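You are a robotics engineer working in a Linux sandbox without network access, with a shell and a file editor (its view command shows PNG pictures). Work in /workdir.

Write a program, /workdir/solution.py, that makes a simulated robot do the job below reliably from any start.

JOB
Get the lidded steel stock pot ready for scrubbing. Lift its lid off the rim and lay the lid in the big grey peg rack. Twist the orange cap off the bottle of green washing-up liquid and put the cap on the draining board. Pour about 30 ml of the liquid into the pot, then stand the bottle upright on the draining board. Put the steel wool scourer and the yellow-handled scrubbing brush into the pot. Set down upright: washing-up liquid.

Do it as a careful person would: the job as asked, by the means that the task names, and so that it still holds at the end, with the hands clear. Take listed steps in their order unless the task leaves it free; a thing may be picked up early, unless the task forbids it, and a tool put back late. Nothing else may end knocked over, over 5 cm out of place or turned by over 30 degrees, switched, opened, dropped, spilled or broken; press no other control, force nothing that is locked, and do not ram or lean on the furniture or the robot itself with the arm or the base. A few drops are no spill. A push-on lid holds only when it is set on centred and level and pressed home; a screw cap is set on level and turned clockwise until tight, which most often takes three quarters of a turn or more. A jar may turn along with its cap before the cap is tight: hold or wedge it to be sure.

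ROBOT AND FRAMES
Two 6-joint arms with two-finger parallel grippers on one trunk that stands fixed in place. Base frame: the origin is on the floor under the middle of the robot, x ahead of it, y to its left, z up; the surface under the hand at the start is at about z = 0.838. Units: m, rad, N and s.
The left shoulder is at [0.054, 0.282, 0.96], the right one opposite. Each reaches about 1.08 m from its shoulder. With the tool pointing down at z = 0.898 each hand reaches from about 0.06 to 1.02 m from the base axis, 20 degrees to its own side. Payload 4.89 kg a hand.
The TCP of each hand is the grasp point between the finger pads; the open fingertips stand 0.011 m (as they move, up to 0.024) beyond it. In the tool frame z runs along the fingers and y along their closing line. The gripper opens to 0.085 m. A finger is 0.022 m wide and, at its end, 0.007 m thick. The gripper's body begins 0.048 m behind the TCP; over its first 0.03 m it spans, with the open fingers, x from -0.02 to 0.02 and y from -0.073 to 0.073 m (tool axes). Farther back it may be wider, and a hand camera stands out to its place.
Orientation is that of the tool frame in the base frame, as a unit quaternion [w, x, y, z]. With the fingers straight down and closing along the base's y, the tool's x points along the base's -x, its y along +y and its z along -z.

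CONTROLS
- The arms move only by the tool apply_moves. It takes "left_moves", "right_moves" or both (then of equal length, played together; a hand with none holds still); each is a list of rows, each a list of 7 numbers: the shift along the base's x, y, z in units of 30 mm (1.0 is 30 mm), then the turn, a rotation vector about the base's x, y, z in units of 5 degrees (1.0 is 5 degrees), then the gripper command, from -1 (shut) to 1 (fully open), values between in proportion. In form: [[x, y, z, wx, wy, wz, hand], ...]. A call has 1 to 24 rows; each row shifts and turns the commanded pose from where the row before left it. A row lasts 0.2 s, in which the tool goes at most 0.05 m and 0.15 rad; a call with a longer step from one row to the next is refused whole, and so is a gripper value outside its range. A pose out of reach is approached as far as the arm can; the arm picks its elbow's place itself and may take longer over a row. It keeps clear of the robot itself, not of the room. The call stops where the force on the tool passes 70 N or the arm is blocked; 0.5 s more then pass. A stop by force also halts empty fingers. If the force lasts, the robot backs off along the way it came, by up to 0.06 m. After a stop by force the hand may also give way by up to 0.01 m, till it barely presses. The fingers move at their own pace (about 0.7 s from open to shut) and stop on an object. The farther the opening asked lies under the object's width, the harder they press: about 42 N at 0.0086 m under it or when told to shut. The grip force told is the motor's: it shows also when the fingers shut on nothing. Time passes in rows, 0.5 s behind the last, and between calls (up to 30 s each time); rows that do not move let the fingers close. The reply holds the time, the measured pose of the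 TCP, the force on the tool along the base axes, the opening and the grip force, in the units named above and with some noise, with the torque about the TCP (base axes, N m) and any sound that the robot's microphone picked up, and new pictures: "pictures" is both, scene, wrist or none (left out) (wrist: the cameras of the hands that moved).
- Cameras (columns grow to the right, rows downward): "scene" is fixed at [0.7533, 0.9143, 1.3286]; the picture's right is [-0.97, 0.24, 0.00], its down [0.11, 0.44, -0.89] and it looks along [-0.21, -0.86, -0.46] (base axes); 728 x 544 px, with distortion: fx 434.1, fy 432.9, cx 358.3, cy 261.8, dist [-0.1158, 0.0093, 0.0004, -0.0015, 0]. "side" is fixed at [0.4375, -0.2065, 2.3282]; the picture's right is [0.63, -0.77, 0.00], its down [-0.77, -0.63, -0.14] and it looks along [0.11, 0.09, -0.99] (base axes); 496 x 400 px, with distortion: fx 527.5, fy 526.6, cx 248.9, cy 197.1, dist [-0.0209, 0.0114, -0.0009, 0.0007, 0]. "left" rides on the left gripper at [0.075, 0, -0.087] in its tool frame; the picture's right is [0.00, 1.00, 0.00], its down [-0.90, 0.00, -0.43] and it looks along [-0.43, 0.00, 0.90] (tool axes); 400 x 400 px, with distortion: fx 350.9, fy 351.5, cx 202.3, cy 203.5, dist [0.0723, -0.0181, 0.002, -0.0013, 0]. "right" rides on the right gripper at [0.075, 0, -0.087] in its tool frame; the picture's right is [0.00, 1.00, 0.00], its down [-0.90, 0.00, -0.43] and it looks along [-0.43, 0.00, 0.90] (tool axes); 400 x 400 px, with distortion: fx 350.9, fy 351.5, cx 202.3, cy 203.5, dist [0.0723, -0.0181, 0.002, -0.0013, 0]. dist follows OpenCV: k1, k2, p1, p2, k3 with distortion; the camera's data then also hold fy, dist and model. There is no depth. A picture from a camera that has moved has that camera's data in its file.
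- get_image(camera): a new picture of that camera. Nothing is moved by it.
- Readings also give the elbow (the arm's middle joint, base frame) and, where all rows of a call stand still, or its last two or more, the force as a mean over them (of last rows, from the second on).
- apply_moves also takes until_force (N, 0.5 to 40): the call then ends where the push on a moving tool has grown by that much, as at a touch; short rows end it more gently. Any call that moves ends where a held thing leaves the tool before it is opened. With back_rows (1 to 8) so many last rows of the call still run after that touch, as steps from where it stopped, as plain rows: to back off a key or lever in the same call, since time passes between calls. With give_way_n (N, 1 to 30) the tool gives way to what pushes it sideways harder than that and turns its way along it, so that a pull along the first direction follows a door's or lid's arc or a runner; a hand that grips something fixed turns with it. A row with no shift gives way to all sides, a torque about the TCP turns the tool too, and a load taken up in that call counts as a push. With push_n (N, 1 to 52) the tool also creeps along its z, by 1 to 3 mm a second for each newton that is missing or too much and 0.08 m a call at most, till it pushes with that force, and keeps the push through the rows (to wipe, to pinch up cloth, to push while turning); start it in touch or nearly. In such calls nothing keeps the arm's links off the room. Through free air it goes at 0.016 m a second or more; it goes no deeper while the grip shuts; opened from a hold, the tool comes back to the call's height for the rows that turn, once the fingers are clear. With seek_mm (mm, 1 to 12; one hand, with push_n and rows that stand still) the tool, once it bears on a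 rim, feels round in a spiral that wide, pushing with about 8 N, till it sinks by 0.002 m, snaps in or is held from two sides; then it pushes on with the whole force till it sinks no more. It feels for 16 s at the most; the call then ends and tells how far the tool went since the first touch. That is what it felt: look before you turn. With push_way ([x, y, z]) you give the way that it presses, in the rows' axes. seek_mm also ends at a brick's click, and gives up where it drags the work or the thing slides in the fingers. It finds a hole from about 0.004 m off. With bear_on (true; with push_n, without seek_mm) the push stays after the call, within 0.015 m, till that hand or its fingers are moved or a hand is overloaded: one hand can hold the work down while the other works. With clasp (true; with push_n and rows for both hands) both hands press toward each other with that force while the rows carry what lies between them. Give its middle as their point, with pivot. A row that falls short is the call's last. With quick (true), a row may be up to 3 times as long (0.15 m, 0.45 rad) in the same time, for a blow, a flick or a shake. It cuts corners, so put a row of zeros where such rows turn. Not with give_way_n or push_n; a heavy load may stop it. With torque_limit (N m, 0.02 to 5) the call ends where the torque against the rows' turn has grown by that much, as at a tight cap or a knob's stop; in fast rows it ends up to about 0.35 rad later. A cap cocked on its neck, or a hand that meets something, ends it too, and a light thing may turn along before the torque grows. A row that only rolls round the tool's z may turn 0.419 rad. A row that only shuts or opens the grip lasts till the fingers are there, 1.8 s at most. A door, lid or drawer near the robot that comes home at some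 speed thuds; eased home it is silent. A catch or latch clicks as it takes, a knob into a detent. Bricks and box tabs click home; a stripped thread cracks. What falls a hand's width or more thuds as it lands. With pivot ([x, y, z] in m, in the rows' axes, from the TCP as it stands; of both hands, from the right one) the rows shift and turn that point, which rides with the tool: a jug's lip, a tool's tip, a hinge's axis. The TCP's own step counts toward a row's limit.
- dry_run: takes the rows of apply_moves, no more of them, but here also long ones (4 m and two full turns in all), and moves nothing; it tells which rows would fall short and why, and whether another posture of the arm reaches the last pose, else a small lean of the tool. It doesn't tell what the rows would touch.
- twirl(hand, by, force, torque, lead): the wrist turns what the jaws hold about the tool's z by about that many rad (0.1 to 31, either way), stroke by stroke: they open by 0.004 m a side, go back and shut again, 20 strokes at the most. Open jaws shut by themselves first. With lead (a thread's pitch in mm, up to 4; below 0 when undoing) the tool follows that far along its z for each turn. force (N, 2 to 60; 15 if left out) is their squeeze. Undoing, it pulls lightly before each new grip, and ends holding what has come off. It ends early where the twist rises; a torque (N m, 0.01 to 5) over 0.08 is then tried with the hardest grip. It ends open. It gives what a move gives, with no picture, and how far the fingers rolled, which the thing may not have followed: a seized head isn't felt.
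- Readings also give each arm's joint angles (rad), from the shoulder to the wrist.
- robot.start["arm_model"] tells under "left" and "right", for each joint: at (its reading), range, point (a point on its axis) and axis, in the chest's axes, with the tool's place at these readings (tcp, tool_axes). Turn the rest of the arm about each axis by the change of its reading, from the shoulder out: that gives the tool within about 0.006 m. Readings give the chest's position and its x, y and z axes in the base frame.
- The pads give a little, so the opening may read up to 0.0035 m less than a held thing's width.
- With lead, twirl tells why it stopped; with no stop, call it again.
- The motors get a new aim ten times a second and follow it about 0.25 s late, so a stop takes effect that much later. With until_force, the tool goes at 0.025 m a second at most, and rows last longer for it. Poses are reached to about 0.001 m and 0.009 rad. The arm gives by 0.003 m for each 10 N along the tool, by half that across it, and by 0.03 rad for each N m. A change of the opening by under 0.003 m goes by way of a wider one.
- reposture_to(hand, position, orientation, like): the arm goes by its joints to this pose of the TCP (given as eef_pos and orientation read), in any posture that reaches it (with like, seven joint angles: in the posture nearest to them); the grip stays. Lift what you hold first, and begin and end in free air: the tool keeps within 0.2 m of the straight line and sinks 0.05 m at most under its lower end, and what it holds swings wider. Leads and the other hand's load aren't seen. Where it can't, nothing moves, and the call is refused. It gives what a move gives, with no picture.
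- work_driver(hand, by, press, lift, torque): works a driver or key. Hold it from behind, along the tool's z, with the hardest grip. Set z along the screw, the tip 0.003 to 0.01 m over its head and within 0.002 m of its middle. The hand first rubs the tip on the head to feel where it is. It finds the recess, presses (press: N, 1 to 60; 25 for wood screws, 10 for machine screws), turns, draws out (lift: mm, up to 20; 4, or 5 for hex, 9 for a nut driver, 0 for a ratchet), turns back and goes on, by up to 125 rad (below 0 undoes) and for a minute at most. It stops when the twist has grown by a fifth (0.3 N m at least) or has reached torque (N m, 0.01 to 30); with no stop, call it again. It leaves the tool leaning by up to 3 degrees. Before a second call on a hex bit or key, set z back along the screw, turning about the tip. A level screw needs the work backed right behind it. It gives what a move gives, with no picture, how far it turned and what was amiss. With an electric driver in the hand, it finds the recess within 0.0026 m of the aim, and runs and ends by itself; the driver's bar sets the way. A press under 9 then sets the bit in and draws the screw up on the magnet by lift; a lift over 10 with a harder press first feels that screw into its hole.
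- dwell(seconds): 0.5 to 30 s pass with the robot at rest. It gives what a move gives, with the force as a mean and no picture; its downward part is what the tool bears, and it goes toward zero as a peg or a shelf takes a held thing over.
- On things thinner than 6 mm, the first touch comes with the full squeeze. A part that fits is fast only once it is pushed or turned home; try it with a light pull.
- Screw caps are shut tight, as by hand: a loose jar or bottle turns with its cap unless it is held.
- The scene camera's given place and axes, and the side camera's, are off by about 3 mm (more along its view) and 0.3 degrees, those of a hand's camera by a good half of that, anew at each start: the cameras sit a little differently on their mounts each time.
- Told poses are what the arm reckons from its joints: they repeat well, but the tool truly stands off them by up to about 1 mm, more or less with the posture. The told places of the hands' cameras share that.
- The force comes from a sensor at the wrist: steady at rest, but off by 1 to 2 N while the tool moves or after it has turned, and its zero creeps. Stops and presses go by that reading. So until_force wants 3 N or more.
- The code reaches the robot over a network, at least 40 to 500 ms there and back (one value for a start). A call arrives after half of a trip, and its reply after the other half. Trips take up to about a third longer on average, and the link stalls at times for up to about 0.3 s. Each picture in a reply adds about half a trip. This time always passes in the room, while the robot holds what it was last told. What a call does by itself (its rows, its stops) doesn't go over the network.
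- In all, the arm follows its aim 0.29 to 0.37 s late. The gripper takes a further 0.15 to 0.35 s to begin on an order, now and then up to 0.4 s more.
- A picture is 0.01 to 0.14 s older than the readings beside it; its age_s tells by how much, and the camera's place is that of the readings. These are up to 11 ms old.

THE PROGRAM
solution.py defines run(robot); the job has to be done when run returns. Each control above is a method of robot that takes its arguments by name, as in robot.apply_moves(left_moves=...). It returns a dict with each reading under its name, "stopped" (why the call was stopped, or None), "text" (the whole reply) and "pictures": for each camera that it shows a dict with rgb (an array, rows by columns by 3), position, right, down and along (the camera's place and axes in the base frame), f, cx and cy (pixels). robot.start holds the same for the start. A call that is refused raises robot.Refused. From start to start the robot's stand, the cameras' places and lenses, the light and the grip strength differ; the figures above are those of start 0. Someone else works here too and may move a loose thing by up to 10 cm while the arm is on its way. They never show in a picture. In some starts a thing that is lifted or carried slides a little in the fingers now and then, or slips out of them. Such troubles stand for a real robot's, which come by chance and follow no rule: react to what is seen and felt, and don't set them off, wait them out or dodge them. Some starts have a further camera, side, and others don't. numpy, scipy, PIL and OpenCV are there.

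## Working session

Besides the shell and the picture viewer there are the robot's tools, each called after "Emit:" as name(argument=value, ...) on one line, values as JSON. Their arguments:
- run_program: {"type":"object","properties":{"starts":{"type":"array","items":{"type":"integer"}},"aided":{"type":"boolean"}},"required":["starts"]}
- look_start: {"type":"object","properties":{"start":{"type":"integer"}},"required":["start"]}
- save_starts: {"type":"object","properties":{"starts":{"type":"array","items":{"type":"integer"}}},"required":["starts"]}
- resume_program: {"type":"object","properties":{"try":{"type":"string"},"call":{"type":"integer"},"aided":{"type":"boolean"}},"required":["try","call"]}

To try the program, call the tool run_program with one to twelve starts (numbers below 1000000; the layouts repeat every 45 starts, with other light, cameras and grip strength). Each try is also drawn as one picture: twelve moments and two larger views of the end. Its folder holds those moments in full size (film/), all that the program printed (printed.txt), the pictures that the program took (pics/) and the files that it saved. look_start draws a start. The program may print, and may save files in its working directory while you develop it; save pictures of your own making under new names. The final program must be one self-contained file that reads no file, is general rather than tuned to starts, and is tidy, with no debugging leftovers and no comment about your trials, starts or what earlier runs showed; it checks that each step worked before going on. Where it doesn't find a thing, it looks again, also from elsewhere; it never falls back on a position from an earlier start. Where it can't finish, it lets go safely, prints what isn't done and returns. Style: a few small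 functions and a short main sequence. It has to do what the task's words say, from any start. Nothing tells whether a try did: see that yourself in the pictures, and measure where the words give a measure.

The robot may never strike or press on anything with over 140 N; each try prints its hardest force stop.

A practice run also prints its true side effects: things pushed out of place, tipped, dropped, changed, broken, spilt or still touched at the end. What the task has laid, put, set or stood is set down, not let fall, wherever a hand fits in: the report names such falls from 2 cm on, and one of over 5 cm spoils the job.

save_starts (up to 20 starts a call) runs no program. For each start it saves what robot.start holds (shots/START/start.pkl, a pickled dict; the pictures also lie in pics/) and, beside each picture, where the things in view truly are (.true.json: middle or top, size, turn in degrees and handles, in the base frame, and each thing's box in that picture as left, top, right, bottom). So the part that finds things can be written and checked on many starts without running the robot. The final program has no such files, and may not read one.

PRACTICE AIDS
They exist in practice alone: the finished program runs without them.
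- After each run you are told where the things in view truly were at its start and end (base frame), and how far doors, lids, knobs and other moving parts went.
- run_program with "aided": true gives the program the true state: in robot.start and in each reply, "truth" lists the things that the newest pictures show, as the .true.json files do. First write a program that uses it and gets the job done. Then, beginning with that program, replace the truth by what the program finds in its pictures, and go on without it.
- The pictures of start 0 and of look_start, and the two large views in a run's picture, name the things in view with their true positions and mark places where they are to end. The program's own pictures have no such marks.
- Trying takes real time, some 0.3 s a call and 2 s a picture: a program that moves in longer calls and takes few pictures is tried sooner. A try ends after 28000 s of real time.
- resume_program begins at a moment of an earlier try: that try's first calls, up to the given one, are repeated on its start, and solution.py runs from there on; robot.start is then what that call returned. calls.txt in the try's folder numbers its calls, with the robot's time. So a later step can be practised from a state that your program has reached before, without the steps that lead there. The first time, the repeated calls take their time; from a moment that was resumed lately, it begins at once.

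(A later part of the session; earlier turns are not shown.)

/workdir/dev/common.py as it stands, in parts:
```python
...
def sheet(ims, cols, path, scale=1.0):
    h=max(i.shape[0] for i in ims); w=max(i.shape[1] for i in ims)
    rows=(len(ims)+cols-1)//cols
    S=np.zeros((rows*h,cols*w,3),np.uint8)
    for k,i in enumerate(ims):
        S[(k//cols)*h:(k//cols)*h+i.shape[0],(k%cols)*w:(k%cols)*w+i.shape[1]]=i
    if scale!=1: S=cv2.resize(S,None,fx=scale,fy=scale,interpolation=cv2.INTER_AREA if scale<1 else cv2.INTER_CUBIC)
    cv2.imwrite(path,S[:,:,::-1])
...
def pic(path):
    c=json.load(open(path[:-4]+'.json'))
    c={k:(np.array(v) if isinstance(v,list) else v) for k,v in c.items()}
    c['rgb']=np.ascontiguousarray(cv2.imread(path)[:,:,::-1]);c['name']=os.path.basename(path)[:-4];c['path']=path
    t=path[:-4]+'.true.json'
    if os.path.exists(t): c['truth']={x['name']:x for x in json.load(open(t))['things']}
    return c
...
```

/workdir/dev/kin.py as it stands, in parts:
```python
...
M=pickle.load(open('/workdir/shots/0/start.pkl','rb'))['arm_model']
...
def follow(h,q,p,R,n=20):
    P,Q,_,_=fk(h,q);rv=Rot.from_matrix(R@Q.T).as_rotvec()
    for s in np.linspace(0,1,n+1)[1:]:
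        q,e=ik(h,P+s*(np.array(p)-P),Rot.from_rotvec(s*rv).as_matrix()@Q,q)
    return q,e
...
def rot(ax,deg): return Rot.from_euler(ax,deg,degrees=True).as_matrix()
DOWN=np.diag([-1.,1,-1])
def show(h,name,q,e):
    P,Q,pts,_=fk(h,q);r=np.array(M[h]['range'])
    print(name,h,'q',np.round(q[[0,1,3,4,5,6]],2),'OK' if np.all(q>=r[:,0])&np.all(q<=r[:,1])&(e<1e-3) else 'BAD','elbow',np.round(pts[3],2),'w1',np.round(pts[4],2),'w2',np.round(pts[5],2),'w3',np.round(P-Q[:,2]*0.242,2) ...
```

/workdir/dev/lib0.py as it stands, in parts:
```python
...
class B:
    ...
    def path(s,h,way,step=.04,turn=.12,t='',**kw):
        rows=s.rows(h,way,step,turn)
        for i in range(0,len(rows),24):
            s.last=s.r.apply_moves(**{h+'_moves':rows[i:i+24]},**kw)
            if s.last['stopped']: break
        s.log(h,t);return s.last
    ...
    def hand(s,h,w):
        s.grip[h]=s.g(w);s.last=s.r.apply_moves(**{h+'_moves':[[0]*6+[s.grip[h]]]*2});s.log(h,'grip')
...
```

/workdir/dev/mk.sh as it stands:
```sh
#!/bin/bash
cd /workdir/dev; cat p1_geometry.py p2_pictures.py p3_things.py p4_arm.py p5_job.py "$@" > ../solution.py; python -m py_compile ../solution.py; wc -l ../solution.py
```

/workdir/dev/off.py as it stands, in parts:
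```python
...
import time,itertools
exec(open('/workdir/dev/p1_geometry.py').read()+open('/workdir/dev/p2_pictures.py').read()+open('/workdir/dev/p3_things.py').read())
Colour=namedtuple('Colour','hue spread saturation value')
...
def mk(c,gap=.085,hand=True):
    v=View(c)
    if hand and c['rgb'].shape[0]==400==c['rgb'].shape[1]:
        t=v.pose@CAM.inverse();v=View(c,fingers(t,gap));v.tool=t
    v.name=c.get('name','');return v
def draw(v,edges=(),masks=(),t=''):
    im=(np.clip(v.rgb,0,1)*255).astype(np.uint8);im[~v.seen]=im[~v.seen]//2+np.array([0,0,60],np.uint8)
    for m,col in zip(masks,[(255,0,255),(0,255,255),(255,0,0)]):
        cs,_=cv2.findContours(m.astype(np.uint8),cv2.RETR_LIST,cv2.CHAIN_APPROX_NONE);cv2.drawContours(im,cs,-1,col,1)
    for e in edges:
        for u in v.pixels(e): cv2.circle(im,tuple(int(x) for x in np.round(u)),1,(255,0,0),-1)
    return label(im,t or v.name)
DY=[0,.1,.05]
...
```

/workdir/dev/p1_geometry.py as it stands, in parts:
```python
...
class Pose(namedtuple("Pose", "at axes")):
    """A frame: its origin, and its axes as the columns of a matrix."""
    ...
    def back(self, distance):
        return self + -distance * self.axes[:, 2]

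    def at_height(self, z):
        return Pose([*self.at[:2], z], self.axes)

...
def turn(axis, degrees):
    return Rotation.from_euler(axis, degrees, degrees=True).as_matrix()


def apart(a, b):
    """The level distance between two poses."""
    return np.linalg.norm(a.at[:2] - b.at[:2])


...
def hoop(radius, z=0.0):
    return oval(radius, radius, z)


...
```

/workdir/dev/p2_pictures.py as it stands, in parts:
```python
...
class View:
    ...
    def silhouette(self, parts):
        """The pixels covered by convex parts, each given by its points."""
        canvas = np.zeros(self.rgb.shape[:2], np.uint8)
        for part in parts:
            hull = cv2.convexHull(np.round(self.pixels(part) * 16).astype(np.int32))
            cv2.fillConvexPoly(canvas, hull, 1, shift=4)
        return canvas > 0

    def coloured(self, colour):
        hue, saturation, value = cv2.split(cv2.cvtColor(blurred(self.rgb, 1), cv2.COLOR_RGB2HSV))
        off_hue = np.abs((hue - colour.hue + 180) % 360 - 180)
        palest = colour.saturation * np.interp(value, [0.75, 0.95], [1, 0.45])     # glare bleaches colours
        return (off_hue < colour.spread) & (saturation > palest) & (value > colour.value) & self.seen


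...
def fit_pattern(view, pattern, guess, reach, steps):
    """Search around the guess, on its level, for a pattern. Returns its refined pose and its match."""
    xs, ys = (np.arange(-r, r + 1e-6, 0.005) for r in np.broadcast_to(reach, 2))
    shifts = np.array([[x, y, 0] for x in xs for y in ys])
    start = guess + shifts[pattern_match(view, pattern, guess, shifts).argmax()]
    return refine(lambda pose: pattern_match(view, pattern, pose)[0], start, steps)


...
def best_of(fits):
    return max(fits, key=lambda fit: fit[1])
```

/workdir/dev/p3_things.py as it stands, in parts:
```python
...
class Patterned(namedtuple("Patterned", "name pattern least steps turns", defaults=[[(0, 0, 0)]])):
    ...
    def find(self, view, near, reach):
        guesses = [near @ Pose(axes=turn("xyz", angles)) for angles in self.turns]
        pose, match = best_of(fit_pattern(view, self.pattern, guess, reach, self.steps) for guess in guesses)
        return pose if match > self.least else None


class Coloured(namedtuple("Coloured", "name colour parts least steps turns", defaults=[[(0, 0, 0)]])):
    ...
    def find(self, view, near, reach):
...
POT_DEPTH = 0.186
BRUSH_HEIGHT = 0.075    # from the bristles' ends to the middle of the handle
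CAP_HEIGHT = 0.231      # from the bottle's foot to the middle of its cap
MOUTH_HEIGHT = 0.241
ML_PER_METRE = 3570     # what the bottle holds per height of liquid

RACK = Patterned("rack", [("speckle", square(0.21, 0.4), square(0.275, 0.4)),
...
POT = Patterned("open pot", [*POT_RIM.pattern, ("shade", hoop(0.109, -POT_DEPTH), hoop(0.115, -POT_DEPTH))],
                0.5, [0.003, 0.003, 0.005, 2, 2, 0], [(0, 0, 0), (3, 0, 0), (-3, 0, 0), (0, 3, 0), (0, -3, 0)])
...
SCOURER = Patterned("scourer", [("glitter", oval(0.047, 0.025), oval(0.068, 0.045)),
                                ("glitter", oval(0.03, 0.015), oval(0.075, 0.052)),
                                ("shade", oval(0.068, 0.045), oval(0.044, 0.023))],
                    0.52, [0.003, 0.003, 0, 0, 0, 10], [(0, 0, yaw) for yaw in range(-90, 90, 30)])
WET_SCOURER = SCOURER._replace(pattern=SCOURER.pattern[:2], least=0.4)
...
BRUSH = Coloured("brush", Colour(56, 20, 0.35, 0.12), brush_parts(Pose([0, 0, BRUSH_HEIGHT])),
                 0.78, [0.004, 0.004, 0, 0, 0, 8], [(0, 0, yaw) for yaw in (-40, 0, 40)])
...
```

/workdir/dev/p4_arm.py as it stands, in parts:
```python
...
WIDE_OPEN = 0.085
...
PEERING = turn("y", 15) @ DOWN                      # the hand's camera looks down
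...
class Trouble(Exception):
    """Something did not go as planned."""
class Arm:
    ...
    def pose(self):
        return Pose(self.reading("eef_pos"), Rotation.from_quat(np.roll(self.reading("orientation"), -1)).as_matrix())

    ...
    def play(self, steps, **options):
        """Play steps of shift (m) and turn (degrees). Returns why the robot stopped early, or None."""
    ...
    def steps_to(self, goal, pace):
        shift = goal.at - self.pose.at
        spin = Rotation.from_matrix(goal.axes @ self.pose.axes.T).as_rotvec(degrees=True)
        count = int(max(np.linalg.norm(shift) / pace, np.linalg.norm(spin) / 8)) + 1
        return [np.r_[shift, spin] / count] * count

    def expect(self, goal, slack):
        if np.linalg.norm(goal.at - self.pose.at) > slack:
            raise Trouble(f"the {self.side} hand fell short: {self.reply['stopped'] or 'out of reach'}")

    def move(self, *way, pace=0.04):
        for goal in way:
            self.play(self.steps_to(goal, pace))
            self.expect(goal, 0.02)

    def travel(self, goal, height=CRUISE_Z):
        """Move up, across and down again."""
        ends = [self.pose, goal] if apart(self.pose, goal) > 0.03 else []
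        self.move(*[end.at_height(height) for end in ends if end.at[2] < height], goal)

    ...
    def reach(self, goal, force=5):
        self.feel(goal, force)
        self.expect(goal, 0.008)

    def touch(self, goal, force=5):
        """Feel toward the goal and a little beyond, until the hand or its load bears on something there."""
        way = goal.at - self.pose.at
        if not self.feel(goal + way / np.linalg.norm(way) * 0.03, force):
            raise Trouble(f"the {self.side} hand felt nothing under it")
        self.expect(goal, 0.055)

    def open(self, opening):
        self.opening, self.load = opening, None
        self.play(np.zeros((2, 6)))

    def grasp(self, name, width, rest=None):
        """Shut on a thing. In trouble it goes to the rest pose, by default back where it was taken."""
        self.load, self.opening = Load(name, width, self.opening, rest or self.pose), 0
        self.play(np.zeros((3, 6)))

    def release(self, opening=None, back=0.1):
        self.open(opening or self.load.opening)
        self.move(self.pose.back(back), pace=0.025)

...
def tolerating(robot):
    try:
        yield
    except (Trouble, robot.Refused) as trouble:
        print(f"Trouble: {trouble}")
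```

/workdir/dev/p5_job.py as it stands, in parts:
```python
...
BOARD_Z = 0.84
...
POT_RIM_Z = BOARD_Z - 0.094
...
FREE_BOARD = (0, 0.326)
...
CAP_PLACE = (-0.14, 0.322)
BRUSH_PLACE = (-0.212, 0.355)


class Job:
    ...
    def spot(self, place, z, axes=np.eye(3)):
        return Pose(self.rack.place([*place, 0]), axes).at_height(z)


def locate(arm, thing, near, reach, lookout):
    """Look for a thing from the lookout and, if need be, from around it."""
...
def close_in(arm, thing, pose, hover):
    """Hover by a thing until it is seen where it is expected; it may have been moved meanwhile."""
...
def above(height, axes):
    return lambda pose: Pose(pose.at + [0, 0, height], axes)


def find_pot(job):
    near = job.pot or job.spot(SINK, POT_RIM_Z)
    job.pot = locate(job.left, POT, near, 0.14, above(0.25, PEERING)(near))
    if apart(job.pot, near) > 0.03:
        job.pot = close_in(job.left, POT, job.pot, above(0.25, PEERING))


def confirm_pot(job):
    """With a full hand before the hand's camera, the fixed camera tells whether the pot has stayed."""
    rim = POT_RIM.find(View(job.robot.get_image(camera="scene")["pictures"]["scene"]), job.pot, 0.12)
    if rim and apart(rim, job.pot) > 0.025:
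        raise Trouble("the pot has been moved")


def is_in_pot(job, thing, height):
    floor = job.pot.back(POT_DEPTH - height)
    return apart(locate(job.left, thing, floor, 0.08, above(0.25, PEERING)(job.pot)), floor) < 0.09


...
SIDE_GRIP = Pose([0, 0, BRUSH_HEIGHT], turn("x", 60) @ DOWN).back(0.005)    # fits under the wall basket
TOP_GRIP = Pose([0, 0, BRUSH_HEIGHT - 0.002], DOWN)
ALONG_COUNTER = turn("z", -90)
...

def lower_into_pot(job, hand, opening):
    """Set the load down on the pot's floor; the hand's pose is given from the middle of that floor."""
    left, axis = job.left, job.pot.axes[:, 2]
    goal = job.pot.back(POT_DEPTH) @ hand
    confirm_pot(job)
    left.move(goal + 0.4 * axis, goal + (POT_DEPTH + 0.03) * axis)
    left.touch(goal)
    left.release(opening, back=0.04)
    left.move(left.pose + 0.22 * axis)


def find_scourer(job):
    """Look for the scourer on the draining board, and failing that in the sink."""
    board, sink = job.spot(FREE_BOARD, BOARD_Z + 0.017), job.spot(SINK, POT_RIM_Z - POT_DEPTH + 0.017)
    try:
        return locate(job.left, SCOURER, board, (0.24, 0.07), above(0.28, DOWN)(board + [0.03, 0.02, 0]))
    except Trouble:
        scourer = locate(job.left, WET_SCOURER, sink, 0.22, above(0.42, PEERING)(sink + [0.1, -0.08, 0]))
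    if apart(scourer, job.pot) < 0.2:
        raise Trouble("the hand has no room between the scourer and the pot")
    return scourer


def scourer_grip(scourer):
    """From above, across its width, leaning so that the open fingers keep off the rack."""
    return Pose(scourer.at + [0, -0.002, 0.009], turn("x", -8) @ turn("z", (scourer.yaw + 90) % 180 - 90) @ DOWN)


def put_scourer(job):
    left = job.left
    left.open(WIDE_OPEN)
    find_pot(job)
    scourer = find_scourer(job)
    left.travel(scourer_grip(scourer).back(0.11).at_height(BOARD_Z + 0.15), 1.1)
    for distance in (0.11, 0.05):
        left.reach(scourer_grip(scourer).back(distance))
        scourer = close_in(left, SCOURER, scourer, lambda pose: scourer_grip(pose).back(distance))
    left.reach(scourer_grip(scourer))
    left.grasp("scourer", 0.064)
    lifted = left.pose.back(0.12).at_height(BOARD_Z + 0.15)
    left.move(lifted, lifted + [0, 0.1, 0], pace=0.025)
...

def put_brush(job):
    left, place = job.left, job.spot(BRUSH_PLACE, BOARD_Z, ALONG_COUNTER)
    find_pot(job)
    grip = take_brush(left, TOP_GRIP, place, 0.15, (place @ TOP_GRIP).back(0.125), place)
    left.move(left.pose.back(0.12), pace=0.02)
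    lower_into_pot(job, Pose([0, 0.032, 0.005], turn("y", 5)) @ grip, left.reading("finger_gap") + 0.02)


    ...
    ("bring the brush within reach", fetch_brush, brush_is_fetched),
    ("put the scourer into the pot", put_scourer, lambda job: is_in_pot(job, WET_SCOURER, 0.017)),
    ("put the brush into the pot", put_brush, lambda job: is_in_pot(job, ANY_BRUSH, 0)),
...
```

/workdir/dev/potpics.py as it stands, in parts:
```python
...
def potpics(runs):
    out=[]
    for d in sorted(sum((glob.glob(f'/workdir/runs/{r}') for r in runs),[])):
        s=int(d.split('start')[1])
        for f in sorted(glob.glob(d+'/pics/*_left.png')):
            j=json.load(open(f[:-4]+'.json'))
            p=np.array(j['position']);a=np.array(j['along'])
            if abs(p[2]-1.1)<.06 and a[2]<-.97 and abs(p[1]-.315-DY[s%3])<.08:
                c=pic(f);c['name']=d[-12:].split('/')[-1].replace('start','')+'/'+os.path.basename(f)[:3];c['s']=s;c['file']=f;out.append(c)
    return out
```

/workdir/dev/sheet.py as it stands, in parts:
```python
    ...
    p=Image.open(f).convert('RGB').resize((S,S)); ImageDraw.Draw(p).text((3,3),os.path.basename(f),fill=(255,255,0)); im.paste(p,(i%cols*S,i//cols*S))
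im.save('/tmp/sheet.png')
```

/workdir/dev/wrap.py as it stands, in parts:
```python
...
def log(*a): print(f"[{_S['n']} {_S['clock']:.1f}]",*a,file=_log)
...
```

```bash
cd /workdir && dev/lg 012_start2 put_brush end | head -40; echo ....; dev/lg 015_start113 put_brush end | sed -n 8,30p; cd dev; cat > k3.py <<'E'
from kin import *
q0,_=follow('left',M['left']['at'],[.7,.2,1.05],DOWN)
AL=rot('z',-90)
for nm,p,R in [('up',[.8,.014,z],DOWN) for z in(.86,.99,1.02,1.05,1.08)]+[('x+',[.825,.014,z],DOWN) for z in(.86,.93,.99)]+[('side',[.8,.114,z],DOWN) for z in(.99,1.1,1.13)]+[('yaw-150',[.8,.014,.86],rot('z',-150)@DOWN),('drag far',[.88,-.02,.89],rot('xy',[-8,-18])@AL@DOWN),('drag far up',[.86,-.01,.95],rot('xy',[-8,-18])@AL@DOWN),('drag near',[.72,-.03,.89],rot('xy',[-10,18])@AL@DOWN),('sink',[.81,.19,.57],DOWN),('sinkup',[.81,.19,1.1],DOWN)]:
    q,e=follow('left',q0,p,R);show('left',f'{nm} {p}',q,e)
E
python3 k3.py
```

```text
[144 287.7] ===== put_brush real 508
[145 289.6] mv l [0.5964, 0.3641, 1.002] F [-0.3, -0.1, -0.7] gap 0.0765  
[146 289.6] FIND open pot ok 0.84 [0.5969 0.3636 0.7521] yaw -0.1 tilt 2.9
[147 292.9] mv l [0.5955, 0.3634, 1.0021] F [-0.2, 0.3, -1.1] gap 0.0605  
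[148 294.5] mv l [0.5959, 0.3638, 1.1296] F [-0.7, 0.0, -1.5] gap 0.0605  
[149 297.9] mv l [0.4168, 0.0875, 1.1298] F [3.0, -3.3, -0.5] gap 0.0605  
[150 299.3] mv l [0.4175, 0.0872, 1.048] F [2.7, -3.5, -0.2] gap 0.0605  
[151 299.3] FIND brush ok 0.84 [0.427  0.0922 0.915 ] yaw -94.3 tilt 0.0
[152 301.2] mv l [0.4268, 0.0922, 0.9579] F [2.7, -3.8, 0.2] gap 0.0605  
[153 301.2] FIND brush ok 0.93 [0.427 0.092 0.915] yaw -94.1 tilt 0.0
[154 305.0] mv l [0.4266, 0.0926, 0.9135] F [0.3, 0.2, 0.0] gap 0.0605  
[155 307.2] mv l [0.4267, 0.0926, 0.9137] F [0.6, 0.0, 0.3] gap 0.0256  
[156 308.7]   TRUE scrubbing brush [0.426, 0.08, 0.921] -94.0 1
[156 308.7] mv l [0.4263, 0.0927, 0.953] F [0.2, 0.1, -2.1] gap 0.0256  
[157 311.0]   TRUE scrubbing brush [0.491, 0.224, 0.574] 151.0 106
[157 311.0] mv l [0.4864, 0.2527, 0.9833] F [0.3, -0.4, -0.3] gap 0.0 STOP  5 (left hand): the held thing left the tool NOTE heard: thud
[157 311.0] TROUBLE the brush is not in the fingers
[158 312.7] dwell l [0.4864, 0.2527, 0.9832] F [0.4, -0.1, -0.4] gap 0.0  
[159 313.8] mv r [0.3194, -0.3297, 1.1998] F [0.3, 2.0, -3.2] gap 0.0451  
[160 315.4] dwell l [0.4864, 0.2527, 0.9832] F [0.1, -0.3, -0.3] gap 0.0  
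[161 317.9] mv l [0.4864, 0.2527, 0.9832] F [0.3, -0.3, -0.1] gap 0.0605  
[162 323.3] mv l [0.4859, 0.2527, 1.0733] F [-0.4, 0.2, -0.7] gap 0.0605  
[163 324.6] mv l [0.4859, 0.2527, 1.1296] F [0.0, 0.1, -0.7] gap 0.0605  
[164 327.8] mv l [0.5009, 0.3405, 1.2199] F [-3.3, 3.7, -0.9] gap 0.0605  
[165 329.5] mv l [0.5966, 0.3635, 1.1295] F [-3.9, 4.3, -0.2] gap 0.0605  
[166 331.1] mv l [0.5972, 0.3636, 1.0022] F [-3.3, 4.1, -0.2] gap 0.0605  
[167 331.1] FIND brush MISS -1.00 [0.6018 0.3664 0.6412] yaw -0.1 tilt 2.9
[168 333.0] mv l [0.597, 0.3637, 1.1296] F [-3.8, 4.2, -0.7] gap 0.0605  
[169 334.5] mv l [0.5168, 0.3638, 1.1301] F [-3.3, 4.4, -0.3] gap 0.0605  
[170 336.0] mv l [0.517, 0.3638, 1.022] F [-3.1, 4.1, -0.2] gap 0.0605  
[171 336.0] FIND brush MISS -1.00 [0.6018 0.3664 0.6412] yaw -0.1 tilt 2.9
[172 337.8] mv l [0.5167, 0.363, 1.1301] F [-3.5, 4.2, -0.9] gap 0.0605  
[173 339.5] mv l [0.6575, 0.4142, 1.1296] F [-3.7, 4.1, -0.8] gap 0.0605  
[174 340.9] mv l [0.6565, 0.4132, 1.0227] F [-3.3, 3.9, -0.5] gap 0.0605  
[175 340.9] FIND brush MISS -1.00 [0.6018 0.3664 0.6412] yaw -0.1 tilt 2.9
[176 342.7] mv l [0.6566, 0.4136, 1.1298] F [-3.8, 4.3, -1.2] gap 0.0605  
[177 344.4] mv l [0.5667, 0.3136, 1.1302] F [-3.3, 4.2, -0.5] gap 0.0605  
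[178 345.8] mv l [0.5676, 0.3138, 1.0418] F [-3.5, 4.3, -0.4] gap 0.0605  
[179 345.8] FIND brush MISS -1.00 [0.6018 0.3664 0.6412] yaw -0.1 tilt 2.9
[179 345.8] TROUBLE the brush is not to be seen
....
[158 330.6] FIND brush ok 0.84 [0.4013 0.085  0.84  ] yaw -98.5 tilt 0.0
[159 332.6] mv l [0.4008, 0.0849, 1.0382] F [2.4, 1.9, -1.3] gap 0.0449  
[160 332.6] FIND brush ok 0.84 [0.4039 0.084  0.84  ] yaw -98.5 tilt 0.0
[161 334.6] mv l [0.4041, 0.0837, 0.9678] F [2.0, 1.6, -0.6] gap 0.0449  
[162 334.6] FIND brush ok 0.90 [0.4022 0.0857 0.84  ] yaw -95.9 tilt 0.0
[163 338.9] mv l [0.4029, 0.0851, 0.9128] F [0.2, -0.1, 0.3] gap 0.0449  
[164 341.0]   TRUE scrubbing brush [0.397, 0.077, 0.888] -96.0 10
[164 341.0] mv l [0.4031, 0.0853, 0.9136] F [0.2, -0.1, 1.8] gap 0.026  
[165 343.2]   TRUE scrubbing brush [0.403, 0.076, 0.882] -98.0 3
[165 343.2] mv l [0.403, 0.0857, 1.0092] F [0.1, -0.4, 0.1] gap 0.0 STOP  7 (left hand): the held thing left the tool 
[165 343.2] TROUBLE the brush is not in the fingers
[166 345.0] dwell l [0.4026, 0.0857, 1.0094] F [-0.3, -0.2, 0.2] gap 0.0  
[167 346.1] mv r [0.32, -0.33, 1.1998] F [3.9, 1.7, 0.1] gap 0.0456  
[168 347.9] dwell l [0.4026, 0.0857, 1.0094] F [-0.3, -0.2, -0.2] gap 0.0  
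[169 350.0] mv l [0.4026, 0.0857, 1.0094] F [-0.4, 0.0, -0.1] gap 0.0444  
[170 355.5] mv l [0.4021, 0.0859, 1.099] F [0.1, 0.3, -0.2] gap 0.0444  
[171 356.7] mv l [0.4021, 0.0859, 1.1301] F [0.2, -0.3, -0.4] gap 0.0444  
[172 360.2] mv l [0.5003, 0.3386, 1.2203] F [-2.4, -1.8, 0.9] gap 0.0444  
[173 361.9] mv l [0.5989, 0.3628, 1.1298] F [-3.2, -1.7, 1.0] gap 0.0444  
[174 363.6] mv l [0.5988, 0.3629, 1.0005] F [-2.7, -1.0, 0.7] gap 0.0444  
[175 363.6] FIND brush MISS -1.00 [0.6079 0.3667 0.5652] yaw -0.1 tilt 3.0
[176 365.8] mv l [0.5984, 0.3629, 1.13] F [-2.9, -1.2, 0.6] gap 0.0444  
[177 367.1] mv l [0.5194, 0.3627, 1.1303] F [-2.0, -1.0, 1.0] gap 0.0444  
up [0.8, 0.014, 0.86] left q [0.34 0.98 0.83 1.81 1.57 0.34] OK elbow [0.39 0.29 1.2 ] w1 [0.75 0.17 1.1 ] w2 [0.71 0.05 1.1 ] w3 [0.8  0.01 1.1 ] cam [0.72 0.01 0.95]
up [0.8, 0.014, 0.99] left q [0.34 0.93 0.59 1.52 1.57 0.34] OK elbow [0.38 0.3  1.21] w1 [0.75 0.17 1.23] w2 [0.71 0.05 1.23] w3 [0.8  0.01 1.23] cam [0.72 0.01 1.08]
up [0.8, 0.014, 1.02] left q [0.34 0.95 0.48 1.43 1.57 0.34] OK elbow [0.38 0.3  1.21] w1 [0.75 0.17 1.26] w2 [0.71 0.05 1.26] w3 [0.8  0.01 1.26] cam [0.72 0.01 1.11]
up [0.8, 0.014, 1.05] left q [0.34 0.98 0.34 1.32 1.57 0.34] OK elbow [0.39 0.29 1.2 ] w1 [0.75 0.17 1.29] w2 [0.71 0.05 1.29] w3 [0.8  0.01 1.29] cam [0.72 0.01 1.14]
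up [0.8, 0.014, 1.08] left q [ 0.34  1.14 -0.06  1.08  1.57  0.34] BAD elbow [0.42 0.28 1.14] w1 [0.75 0.17 1.32] w2 [0.7  0.05 1.32] w3 [0.8  0.01 1.32] cam [0.72 0.01 1.17]
x+ [0.825, 0.014, 0.86] left q [0.33 1.05 0.69 1.74 1.57 0.33] OK elbow [0.41 0.29 1.17] w1 [0.77 0.17 1.1 ] w2 [0.73 0.05 1.1 ] w3 [0.82 0.01 1.1 ] cam [0.75 0.01 0.95]
x+ [0.825, 0.014, 0.93] left q [0.33 1.03 0.56 1.59 1.57 0.33] OK elbow [0.4  0.29 1.18] w1 [0.77 0.17 1.17] w2 [0.73 0.05 1.17] w3 [0.82 0.01 1.17] cam [0.75 0.01 1.02]
x+ [0.825, 0.014, 0.99] left q [0.33 1.05 0.37 1.42 1.57 0.33] OK elbow [0.41 0.29 1.17] w1 [0.77 0.17 1.23] w2 [0.73 0.05 1.23] w3 [0.82 0.01 1.23] cam [0.75 0.01 1.08]
side [0.8, 0.114, 0.99] left q [0.22 0.78 0.87 1.65 1.57 0.22] OK elbow [0.35 0.35 1.26] w1 [0.73 0.26 1.23] w2 [0.7  0.14 1.23] w3 [0.8  0.11 1.23] cam [0.72 0.11 1.08]
side [0.8, 0.114, 1.1] left q [0.22 0.81 0.53 1.34 1.57 0.22] OK elbow [0.36 0.34 1.25] w1 [0.73 0.26 1.34] w2 [0.7  0.14 1.34] w3 [0.8  0.11 1.34] cam [0.72 0.11 1.19]
side [0.8, 0.114, 1.13] left q [0.22 0.86 0.37 1.22 1.57 0.22] OK elbow [0.37 0.34 1.24] w1 [0.73 0.26 1.37] w2 [0.7  0.14 1.37] w3 [0.8  0.11 1.37] cam [0.72 0.11 1.22]
yaw-150 [0.8, 0.014, 0.86] left q [ 0.34  0.98  0.83  1.81  1.57 -2.28] OK elbow [0.39 0.29 1.2 ] w1 [0.75 0.17 1.1 ] w2 [0.71 0.05 1.1 ] w3 [0.8  0.01 1.1 ] cam [0.86 0.05 0.95]
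drag far [0.88, -0.02, 0.89] left q [ 0.34  1.03  0.79  2.16  1.54 -1.25] OK elbow [0.4  0.29 1.18] w1 [0.76 0.16 1.08] w2 [0.72 0.05 1.08] w3 [0.81 0.01 1.12] cam [0.86 0.07 0.96]
drag far up [0.86, -0.01, 0.95] left q [ 0.34  0.92  0.85  2.1   1.54 -1.25] OK elbow [0.38 0.3  1.22] w1 [0.74 0.17 1.14] w2 [0.7  0.05 1.14] w3 [0.79 0.02 1.18] cam [0.84 0.08 1.02]
drag near [0.72, -0.03, 0.89] left q [ 0.35  0.95  0.79  1.51  1.3  -1.23] OK elbow [0.38 0.3  1.21] w1 [0.75 0.16 1.14] w2 [0.7  0.05 1.14] w3 [0.79 0.01 1.12] cam [0.74 0.06 0.96]
sink [0.81, 0.19, 0.57] left q [0.13 1.25 1.14 2.38 1.57 0.13] OK elbow [0.46 0.36 1.1 ] w1 [0.73 0.33 0.81] w2 [0.71 0.2  0.81] w3 [0.81 0.19 0.81] cam [0.73 0.19 0.66]
sinkup [0.81, 0.19, 1.1] left q [0.13 0.74 0.65 1.39 1.57 0.13] OK elbow [0.34 0.38 1.27] w1 [0.73 0.33 1.34] w2 [0.71 0.2  1.34] w3 [0.81 0.19 1.34] cam [0.73 0.19 1.19]
```

```bash
cd /workdir && cat > dev/t23.py <<'E'
import re,glob,sys,numpy as np
for f in sorted(glob.glob(f'/workdir/runs/{sys.argv[1]}*/log.txt')):
    on=False;out=[];b=None
    for l in open(f):
        if '== put_brush' in l: on=True
        m=re.match(r'\[(\d+) ([\d.]+)\]\s+TRUE scrubbing brush \[(.*)\] (\S+) (\S+)',l)
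        if m: b=(np.array(eval(m[3])),float(m[4]),float(m[5]))
        m=re.match(r'\[(\d+) ([\d.]+)\] mv l \[(.*?)\].* gap ([\d.-]+)',l)
        if on and m and float(m[4])<.03:
            p=np.array(eval(m[3]));d=(b[0]-p)*1e3
            if not out: out.append(f'x{b[0][0]:.3f} off({d[0]:.0f},{d[1]:.0f})')
            out.append(f'{float(m[4])*1e3:.1f}/{d[2]:.0f}/{b[2]:.0f}')
    print(f.split('/')[-2],*out)
E
python3 dev/t23.py '01[2-5]'; dev/lg 015_start113 fetch_brush put_scourer | tail -22 | cut -c1-130
```

```text
012_start10 x0.414 off(1,-8) 25.6/-32/1 25.6/-32/1 25.6/-33/1 25.6/-33/3 25.6/-33/3 25.6/-32/3 25.6/-32/3 25.6/-32/3
012_start11 x0.416 off(-0,-12) 25.2/-31/0 25.2/-31/0 25.2/-31/0 25.2/-31/3 25.2/-31/3 25.2/-31/2 25.2/-32/2 25.2/-31/2
012_start12
012_start13 x0.422 off(3,-11) 25.6/-30/1 25.6/-31/1 25.6/-31/1 25.6/-31/3 25.6/-31/4 25.6/-31/4 25.6/-31/4 25.6/-31/3
012_start14 x0.413 off(1,-11) 25.6/-31/1 25.6/-31/1 25.6/-32/1 25.6/-33/3 25.6/-32/3 25.6/-33/3 25.6/-32/3 25.6/-32/3
012_start15
012_start2 x0.428 off(1,-13) 25.6/-32/0 25.6/-32/1 0.0/-409/106
012_start7 x0.427 off(-1,-11) 25.7/-31/0 25.7/-31/0 25.7/-32/0 25.7/-32/3 25.7/-32/2 25.7/-32/2 25.7/-32/2 25.7/-32/2
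012_start8 x0.416 off(2,-7) 25.5/-31/1 25.5/-31/1 25.5/-32/1 25.5/-31/3 25.5/-31/4 25.5/-31/4 25.5/-31/4 25.5/-31/4
012_start9
013_start1 x0.418 off(0,-11) 25.5/-31/0 25.5/-31/0 25.5/-38/4 25.5/-38/3 25.5/-37/3 25.5/-37/3 25.5/-37/3
013_start10 x0.413 off(0,-9) 25.6/-30/1 25.6/-31/0 25.6/-30/2 25.6/-31/2 25.6/-31/2 25.6/-31/2 25.6/-30/2
013_start11
013_start12 x0.421 off(-0,-11) 25.6/-31/0 25.6/-31/0 25.6/-36/3 25.6/-35/3 25.6/-36/4 25.6/-35/4 25.6/-36/3
013_start13
013_start2 x0.428 off(-1,-12) 25.6/-31/1 25.6/-32/0 25.6/-32/3 25.6/-32/3 25.6/-32/3 25.6/-32/3 25.6/-31/3
013_start3
013_start8
013_start9 x0.425 off(0,-9) 25.7/-32/0 25.7/-32/0 0.0/-92/0 25.7/-31/0 25.7/-31/0 25.7/-32/3 25.7/-32/3 25.7/-32/3 25.7/-32/3 25.7/-32/3
014_start0
014_start1 x0.420 off(-0,-12) 25.5/-31/0 25.5/-31/0 25.5/-32/3 25.5/-33/3 25.5/-32/3 25.5/-32/3 25.5/-33/3
014_start12 x0.419 off(-0,-11) 25.6/-30/0 25.6/-31/0 25.6/-32/3 25.6/-32/3 25.6/-31/3 25.6/-31/3 25.6/-32/2
014_start13 x0.422 off(2,-11) 25.6/-31/1 25.6/-32/1 25.6/-32/4 25.6/-32/4 25.6/-32/4 25.6/-32/3 25.6/-32/3
014_start3
014_start4
014_start5
014_start6
014_start8 x0.417 off(2,-7) 25.5/-31/1 25.5/-31/1 25.5/-32/3 25.5/-32/3 25.5/-32/3 25.5/-32/3 25.5/-31/3
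014_start9
015_start110 x0.419 off(-0,-11) 25.5/-31/1 25.5/-31/0 25.5/-38/3 25.5/-39/4 25.5/-39/4 25.5/-39/4 25.5/-40/4
015_start111 x0.421 off(2,-9) 25.5/-31/0 25.5/-31/1 25.5/-38/4 25.5/-37/4 25.5/-38/4 25.5/-38/4 25.5/-38/4
015_start112 x0.422 off(1,-11) 25.6/-31/0 25.6/-32/0 25.6/-32/3 25.6/-32/3 25.6/-32/3 25.6/-32/3 25.6/-32/2
015_start113 x0.397 off(-6,-8) 26.0/-26/10 0.0/-127/3 25.7/-30/2 25.7/-31/2 25.7/-35/4 25.7/-36/4 25.7/-35/4 25.7/-36/4 25.7/-36/4
015_start114 x0.421 off(-0,-11) 25.6/-32/1 25.6/-32/0 25.6/-32/2 25.6/-33/2 25.6/-32/2 25.6/-32/2 25.6/-32/2
015_start115 x0.425 off(-2,-11) 25.6/-32/0 25.6/-32/0 25.6/-32/2 25.6/-36/4 25.6/-35/4 25.6/-36/4 25.6/-36/3
015_start116 x0.414 off(1,-10) 25.6/-31/1 25.6/-32/0 25.6/-40/3 25.6/-41/3 25.6/-40/3 25.6/-40/3 25.6/-40/3
015_start117 x0.429 off(-1,-9) 25.7/-31/0 25.7/-31/0 25.7/-38/4 25.7/-39/4 25.7/-38/4 25.7/-39/4 25.7/-39/4
015_start118 x0.411 off(0,-11) 25.6/-31/0 25.6/-32/0 25.6/-32/3 25.6/-32/3 25.6/-32/3 25.6/-33/3 25.6/-32/3
015_start3
015_start4
015_start6
[104 220.8] mv r [0.6573, -0.3568, 1.1172] F [0.0, 0.1, -1.4] gap 0.0216  
[105 225.1]   TRUE scrubbing brush [0.413, 0.078, 1.083] -89.0 0
[105 225.1] mv r [0.4101, 0.0874, 1.1174] F [-0.3, -0.3, -1.7] gap 0.0213  
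[106 227.2]   TRUE scrubbing brush [0.414, 0.076, 0.918] -90.0 1
[106 227.2] mv r [0.4116, 0.0865, 0.9524] F [0.5, -0.3, -1.7] gap 0.0213  
[107 227.2] FIND brush ok 0.97 [0.4155 0.0862 0.95  ] yaw -89.0 tilt 1.0
[108 229.0]   TRUE scrubbing brush [0.414, 0.075, 0.907] -90.0 1
[108 229.0] mv r [0.4122, 0.0847, 0.9416] F [-0.5, 0.3, -0.9] gap 0.0213  
[109 231.2]   TRUE scrubbing brush [0.404, 0.076, 0.89] -89.0 23
[109 231.2] mv r [0.4121, 0.0854, 0.9232] F [0.2, 0.4, 0.6] gap 0.0177 STOP  7 (right hand): TOUCH
[110 232.9]   TRUE scrubbing brush [0.404, 0.076, 0.886] -98.0 10
[110 232.9] mv r [0.4121, 0.0853, 0.9232] F [0.1, -0.1, 0.4] gap 0.0343  
[111 234.2] mv r [0.4115, 0.0864, 0.9172] F [0.0, 0.0, -0.2] gap 0.0343  
[112 235.9] mv r [0.4115, 0.0865, 0.9172] F [0.5, -0.2, 0.0] gap 0.0456  
[113 239.5] mv r [0.3693, 0.0859, 0.9418] F [0.6, 0.2, -0.4] gap 0.0456  
[114 241.4] mv r [0.3691, 0.0863, 1.1304] F [-0.2, 0.4, 0.0] gap 0.0456  
[115 242.5] mv r [0.3338, 0.086, 1.1302] F [0.2, 0.1, -0.5] gap 0.0456  
[116 244.2] mv r [0.3336, 0.0869, 1.0022] F [-0.2, -0.3, -0.5] gap 0.0456  
[117 244.2] FIND brush ok 0.86 [0.4092 0.0857 0.84  ] yaw -99.3 tilt 0.0
[118 246.8] mv r [0.3334, 0.0871, 1.1298] F [0.4, 0.3, 0.1] gap 0.0456  
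[119 250.5] mv r [0.3184, -0.3297, 1.2] F [4.1, 1.5, 0.7] gap 0.0456  
[119 250.5] ===== put_scourer real 474
```

```bash
cd /workdir/dev && cp p5_job.py /tmp/p5_old.py && cat ed.py && python3 - <<'E'
import re
s=open('p5_job.py').read()
a=s.index('def lower_into_pot'); b=s.index('def put_brush')
s=s[:a]+'''def lower_into_pot(job, hand, opening):
    """Set the load down on the pot's floor. The hand's pose is given from its middle, with y uphill."""
    left, axis = job.left, job.pot.axes[:, 2]
    uphill = turn("z", np.clip(np.degrees(np.arctan2(axis[0], -axis[1])), -90, 0))
    goal = job.pot.back(POT_DEPTH) @ Pose(axes=uphill) @ hand
    confirm_pot(job)
    left.move(goal + 0.4 * axis, goal + (POT_DEPTH + 0.03) * axis)
    left.touch(goal)
    left.release(opening, back=0.04)
    left.move(left.pose + 0.22 * axis)


def find_scourer(job):
    """The scourer, on the draining board or else in the sink, and the place near it with room for the open hand."""
    board = job.spot(FREE_BOARD, BOARD_Z + SCOURER_HEIGHT)
    place = job.spot(ROOM_ON_BOARD, BOARD_Z + SCOURER_HEIGHT)
    with tolerating(job.robot):
        return locate(job.left, SCOURER, board, (0.27, 0.07), above(0.28, DOWN)(board + [0.03, 0.02, 0])), place
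    place = job.spot(ROOM_IN_SINK, POT_RIM_Z - POT_DEPTH + SCOURER_HEIGHT)
    return locate(job.left, WET_SCOURER, place, 0.1, above(0.42, PEERING)(place + [-0.08, 0.04, 0])), place


def draw_scourer(arm, scourer, place):
    """Press the shut fingertips on the scourer and draw it to the place, with the wrist kept over that place."""
    if apart(scourer, place) > 0.14:
        raise Trouble("the hand has no room to get at the scourer")
    x, y = np.degrees(np.arctan2(scourer.at[:2] - place.at[:2], 0.25))
    start = above(0.012, turn("xy", [y, -x]) @ ALONG_COUNTER @ DOWN)(scourer).back(0.024)
    arm.open(0)
    arm.reach(start.back(0.07))
    arm.touch(start)
    arm.play(arm.steps_to(above(0.036, ALONG_COUNTER @ DOWN)(place), 0.006), push_n=6)
    arm.move(arm.pose.back(0.04))
    arm.open(WIDE_OPEN)


def take_scourer(arm, scourer, place):
    """Grip the scourer across its width and down to its underside, since it works out of a shallow grip."""
    def has_room(pose):
        return np.all(np.abs(pose.at - place.at)[:2] < (0.025, 0.008))

    hover = above(0.06, DOWN)(place)
    for _ in range(3):
        if not has_room(scourer):
            draw_scourer(arm, scourer, place)
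        arm.reach(hover)
        scourer = close_in(arm, SCOURER, place, lambda _: hover)
        if has_room(scourer):
            break
    grip = above(-0.005, turn("z", (scourer.yaw + 150) % 180 - 150) @ DOWN)(scourer)
    arm.reach(grip.back(0.06))
    arm.touch(grip, 4)
    arm.expect(grip, 0.012)
    arm.move(arm.pose.back(0.008))      # the fingertips advance as they shut
    arm.grasp("scourer", 0.065)


def put_scourer(job):
    left = job.left
    left.open(WIDE_OPEN)
    find_pot(job)
    scourer, place = find_scourer(job)
    over = Pose(place.at, DOWN).at_height(BOARD_Z + 0.15)
    left.travel(over + [0, 0.1, 0], 1.1)
    left.move(over)
    take_scourer(left, scourer, place)
    left.move(left.pose.at_height(over.at[2]), over + [0, 0.1, 0], pace=0.025)
    lower_into_pot(job, Pose([0.012, -0.042, 0.024], turn("x", -12) @ turn("y", 5) @ DOWN), 0.077)


'''+s[b:]
s=s.replace('''BRUSH_PLACE = (-0.212, 0.355)
''','''BRUSH_PLACE = (-0.209, 0.355)
ROOM_ON_BOARD = (0.168, 0.331)
ROOM_IN_SINK = (0.178, 0.506)
''')
s=s.replace("TOP_GRIP = Pose([0, 0, BRUSH_HEIGHT - 0.002], DOWN)","TOP_GRIP = Pose([0, 0, BRUSH_HEIGHT - 0.011], DOWN)")
s=s.replace('''    return apart(locate(job.left, thing, floor, 0.08, above(0.25, PEERING)(job.pot)), floor) < 0.09''','''    return apart(locate(job.left, thing, floor, 0.1, above(0.25, PEERING)(job.pot)), floor) < 0.125''')
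s=s.replace("is_in_pot(job, WET_SCOURER, 0.017)","is_in_pot(job, WET_SCOURER, SCOURER_HEIGHT)")
open('p5_job.py','w').write(s)
s=open('p3_things.py').read()
s=s.replace('''MOUTH_HEIGHT = 0.241
''','''MOUTH_HEIGHT = 0.241
SCOURER_HEIGHT = 0.017  # from its underside to where it is widest
''')
open('p3_things.py','w').write(s)
E
cat potpics.py; cat > t24.py <<'E'
from off import *
import sys
from multiprocessing import Pool
def work(p):
    c=pic(p)
    if not(c['position'][2]<1.16 and c['position'][2]>1.0 and c['position'][1]>.24 and c['along'][2]<-.97): return
    v=mk(c,.045);dy=None
    pot=POT.find(v,Pose([.6,v.tool.at[1],.746]),.08)
    if not pot: return
    ax=pot.axes[:,2];fl=pot.back(POT_DEPTH)
    s,m=best_of(fit_pattern(v,WET_SCOURER.pattern,pot.back(POT_DEPTH-.017)@Pose(axes=turn('xyz',a)),.1,SCOURER.steps) for a in SCOURER.turns)
    sil=v.silhouette([fl.place(hoop(.11))])
    return f"{p[14:]:40s} spin {np.degrees(np.arctan2(ax[0],-ax[1])):.0f} t{pot.tilt:.1f} sc {m:.2f} d{apart(s,fl):.3f} yellow {v.coloured(BRUSH.colour)[sil].mean():.3f}"
P=[]
for d in sorted(glob.glob('/workdir/runs/016_*')):
    P+=[p for p in sorted(glob.glob(d+'/pics/*left.png')) if 145<int(os.path.basename(p)[:3])<(265 if d[-3:] in('202','204') else 225)]
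with Pool(8) as pool:
    for r in pool.map(work,P):
        if r: print(r.replace('016_start','').replace('/pics','').replace('_left.png','').replace('      ',''))
E
OMP_NUM_THREADS=1 python3 t24.py
```

```text
def edit(path,*pairs):
    s=open(path).read()
    for a,b in pairs:
        assert s.count(a)==1,(s.count(a),a)
        s=s.replace(a,b)
    open(path,'w').write(s)
from off import *
import re
def potpics(runs):
    out=[]
    for d in sorted(sum((glob.glob(f'/workdir/runs/{r}') for r in runs),[])):
        s=int(d.split('start')[1])
        for f in sorted(glob.glob(d+'/pics/*_left.png')):
            j=json.load(open(f[:-4]+'.json'))
            p=np.array(j['position']);a=np.array(j['along'])
            if abs(p[2]-1.1)<.06 and a[2]<-.97 and abs(p[1]-.315-DY[s%3])<.08:
                c=pic(f);c['name']=d[-12:].split('/')[-1].replace('start','')+'/'+os.path.basename(f)[:3];c['s']=s;c['file']=f;out.append(c)
    return out
200/153     spin -59 t3.2 sc 0.23 d0.100 yellow 0.000
200/184     spin -62 t2.8 sc 0.69 d0.090 yellow 0.000
200/186     spin -58 t3.0 sc 0.70 d0.090 yellow 0.000
200/212     spin -71 t4.1 sc 0.69 d0.072 yellow 0.244
201/150     spin -57 t3.1 sc 0.21 d0.097 yellow 0.000
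201/181     spin -55 t3.1 sc 0.67 d0.042 yellow 0.000
201/183     spin -58 t2.9 sc 0.68 d0.043 yellow 0.000
201/209     spin -73 t4.1 sc 0.68 d0.047 yellow 0.248
202/151     spin -66 t3.1 sc 0.22 d0.101 yellow 0.000
202/182     spin -71 t4.3 sc 0.57 d0.098 yellow 0.000
202/186     spin -72 t4.1 sc 0.68 d0.087 yellow 0.000
202/209     spin -71 t4.1 sc 0.63 d0.093 yellow 0.000
202/212     spin -72 t4.2 sc 0.67 d0.094 yellow 0.000
202/235     spin -68 t4.0 sc 0.63 d0.070 yellow 0.000
202/237     spin -67 t4.1 sc 0.65 d0.073 yellow 0.000
202/261     spin -74 t4.0 sc 0.57 d0.086 yellow 0.248
203/150     spin -62 t3.2 sc 0.24 d0.111 yellow 0.000
203/176     spin -59 t3.3 sc 0.21 d0.097 yellow 0.000
203/180     spin -68 t4.4 sc 0.25 d0.093 yellow 0.000
203/185     spin -51 t2.6 sc 0.23 d0.143 yellow 0.000
203/189     spin -51 t4.1 sc 0.32 d0.132 yellow 0.000
203/200     spin -58 t3.2 sc 0.22 d0.111 yellow 0.000
203/223     spin -59 t3.1 sc 0.21 d0.098 yellow 0.000
204/183     spin -65 t3.5 sc 0.18 d0.097 yellow 0.000
204/214     spin -69 t4.4 sc 0.64 d0.039 yellow 0.000
204/216     spin -71 t4.8 sc 0.65 d0.079 yellow 0.000
204/241     spin -71 t4.4 sc 0.60 d0.083 yellow 0.239
205/149     spin -61 t3.0 sc 0.18 d0.124 yellow 0.000
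205/180     spin -67 t3.9 sc 0.61 d0.078 yellow 0.000
205/182     spin -71 t4.2 sc 0.67 d0.071 yellow 0.000
205/208     spin -69 t3.8 sc 0.59 d0.059 yellow 0.153
205/216     spin -75 t2.8 sc 0.75 d0.059 yellow 0.151
205/221     spin -60 t5.0 sc 0.67 d0.068 yellow 0.146
206/152     spin -65 t3.0 sc 0.20 d0.099 yellow 0.000
206/183     spin -67 t2.8 sc 0.60 d0.045 yellow 0.000
206/185     spin -67 t2.8 sc 0.62 d0.045 yellow 0.000
206/211     spin -72 t4.0 sc 0.68 d0.083 yellow 0.251
207/150     spin -63 t3.1 sc 0.23 d0.099 yellow 0.000
207/181     spin -59 t3.8 sc 0.62 d0.071 yellow 0.000
207/183     spin -66 t4.0 sc 0.66 d0.081 yellow 0.000
207/209     spin -70 t4.4 sc 0.66 d0.073 yellow 0.249
208/151     spin -60 t3.0 sc 0.24 d0.101 yellow 0.000
208/182     spin -66 t4.2 sc 0.75 d0.063 yellow 0.000
208/184     spin -68 t4.3 sc 0.73 d0.075 yellow 0.000
208/210     spin -69 t4.4 sc 0.64 d0.069 yellow 0.242
209/149     spin -64 t3.1 sc 0.20 d0.123 yellow 0.000
209/180     spin -73 t4.2 sc 0.72 d0.064 yellow 0.000
209/182     spin -69 t4.2 sc 0.66 d0.050 yellow 0.000
209/208     spin -69 t4.2 sc 0.77 d0.094 yellow 0.239
210/149     spin -65 t3.2 sc 0.24 d0.122 yellow 0.000
210/179     spin -64 t3.0 sc 0.24 d0.102 yellow 0.000
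210/183     spin -79 t4.1 sc 0.41 d0.148 yellow 0.000
210/188     spin -63 t2.4 sc 0.26 d0.034 yellow 0.000
210/192     spin -58 t3.8 sc 0.26 d0.134 yellow 0.000
210/203     spin -65 t3.1 sc 0.22 d0.099 yellow 0.000
210/216     spin -37 t3.4 sc 0.35 d0.125 yellow 0.000
211/150     spin -62 t2.9 sc 0.26 d0.100 yellow 0.000
211/181     spin -66 t4.3 sc 0.70 d0.083 yellow 0.000
211/183     spin -65 t4.6 sc 0.63 d0.075 yellow 0.000
211/209     spin -72 t4.1 sc 0.80 d0.061 yellow 0.240
```

```bash
cd /workdir/dev && cat > t25.py <<'E'
from off import *
ims=[]
for run,ns in (('016_start205',['208','212','216','221']),('016_start202',['261','237']),('016_start210',['179']),('016_start206',['211'])):
  for n in ns:
    v=mk(P(run,n),.045);pot=Pose([.598,.314+DY[int(run[-3:])%3],.752],turn('xy',[1.5,-2.6]));fl=pot.back(POT_DEPTH)
    m=v.coloured(BRUSH.colour);out=[]
    for least in (.35,.25,.15,.1):
        r=BRUSH._replace(least=least).find(v,fl,.1);out.append(f'{apart(r,fl):.3f}' if r else '-')
    print(run,n,out);ims.append(draw(v,masks=[m]))
sheet(ims,4,'/tmp/sheet.png',.75)
E
python3 t25.py
```

```text
016_start205 208 ['0.112', '0.112', '0.112', '0.112']
016_start205 212 ['0.101', '0.101', '0.101', '0.101']
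016_start205 216 ['0.106', '0.106', '0.106', '0.106']
016_start205 221 ['0.121', '0.121', '0.121', '0.121']
016_start202 261 ['0.035', '0.035', '0.035', '0.035']
016_start202 237 ['-', '-', '-', '-']
016_start210 179 ['-', '-', '-', '-']
016_start206 211 ['0.032', '0.032', '0.032', '0.032']
```

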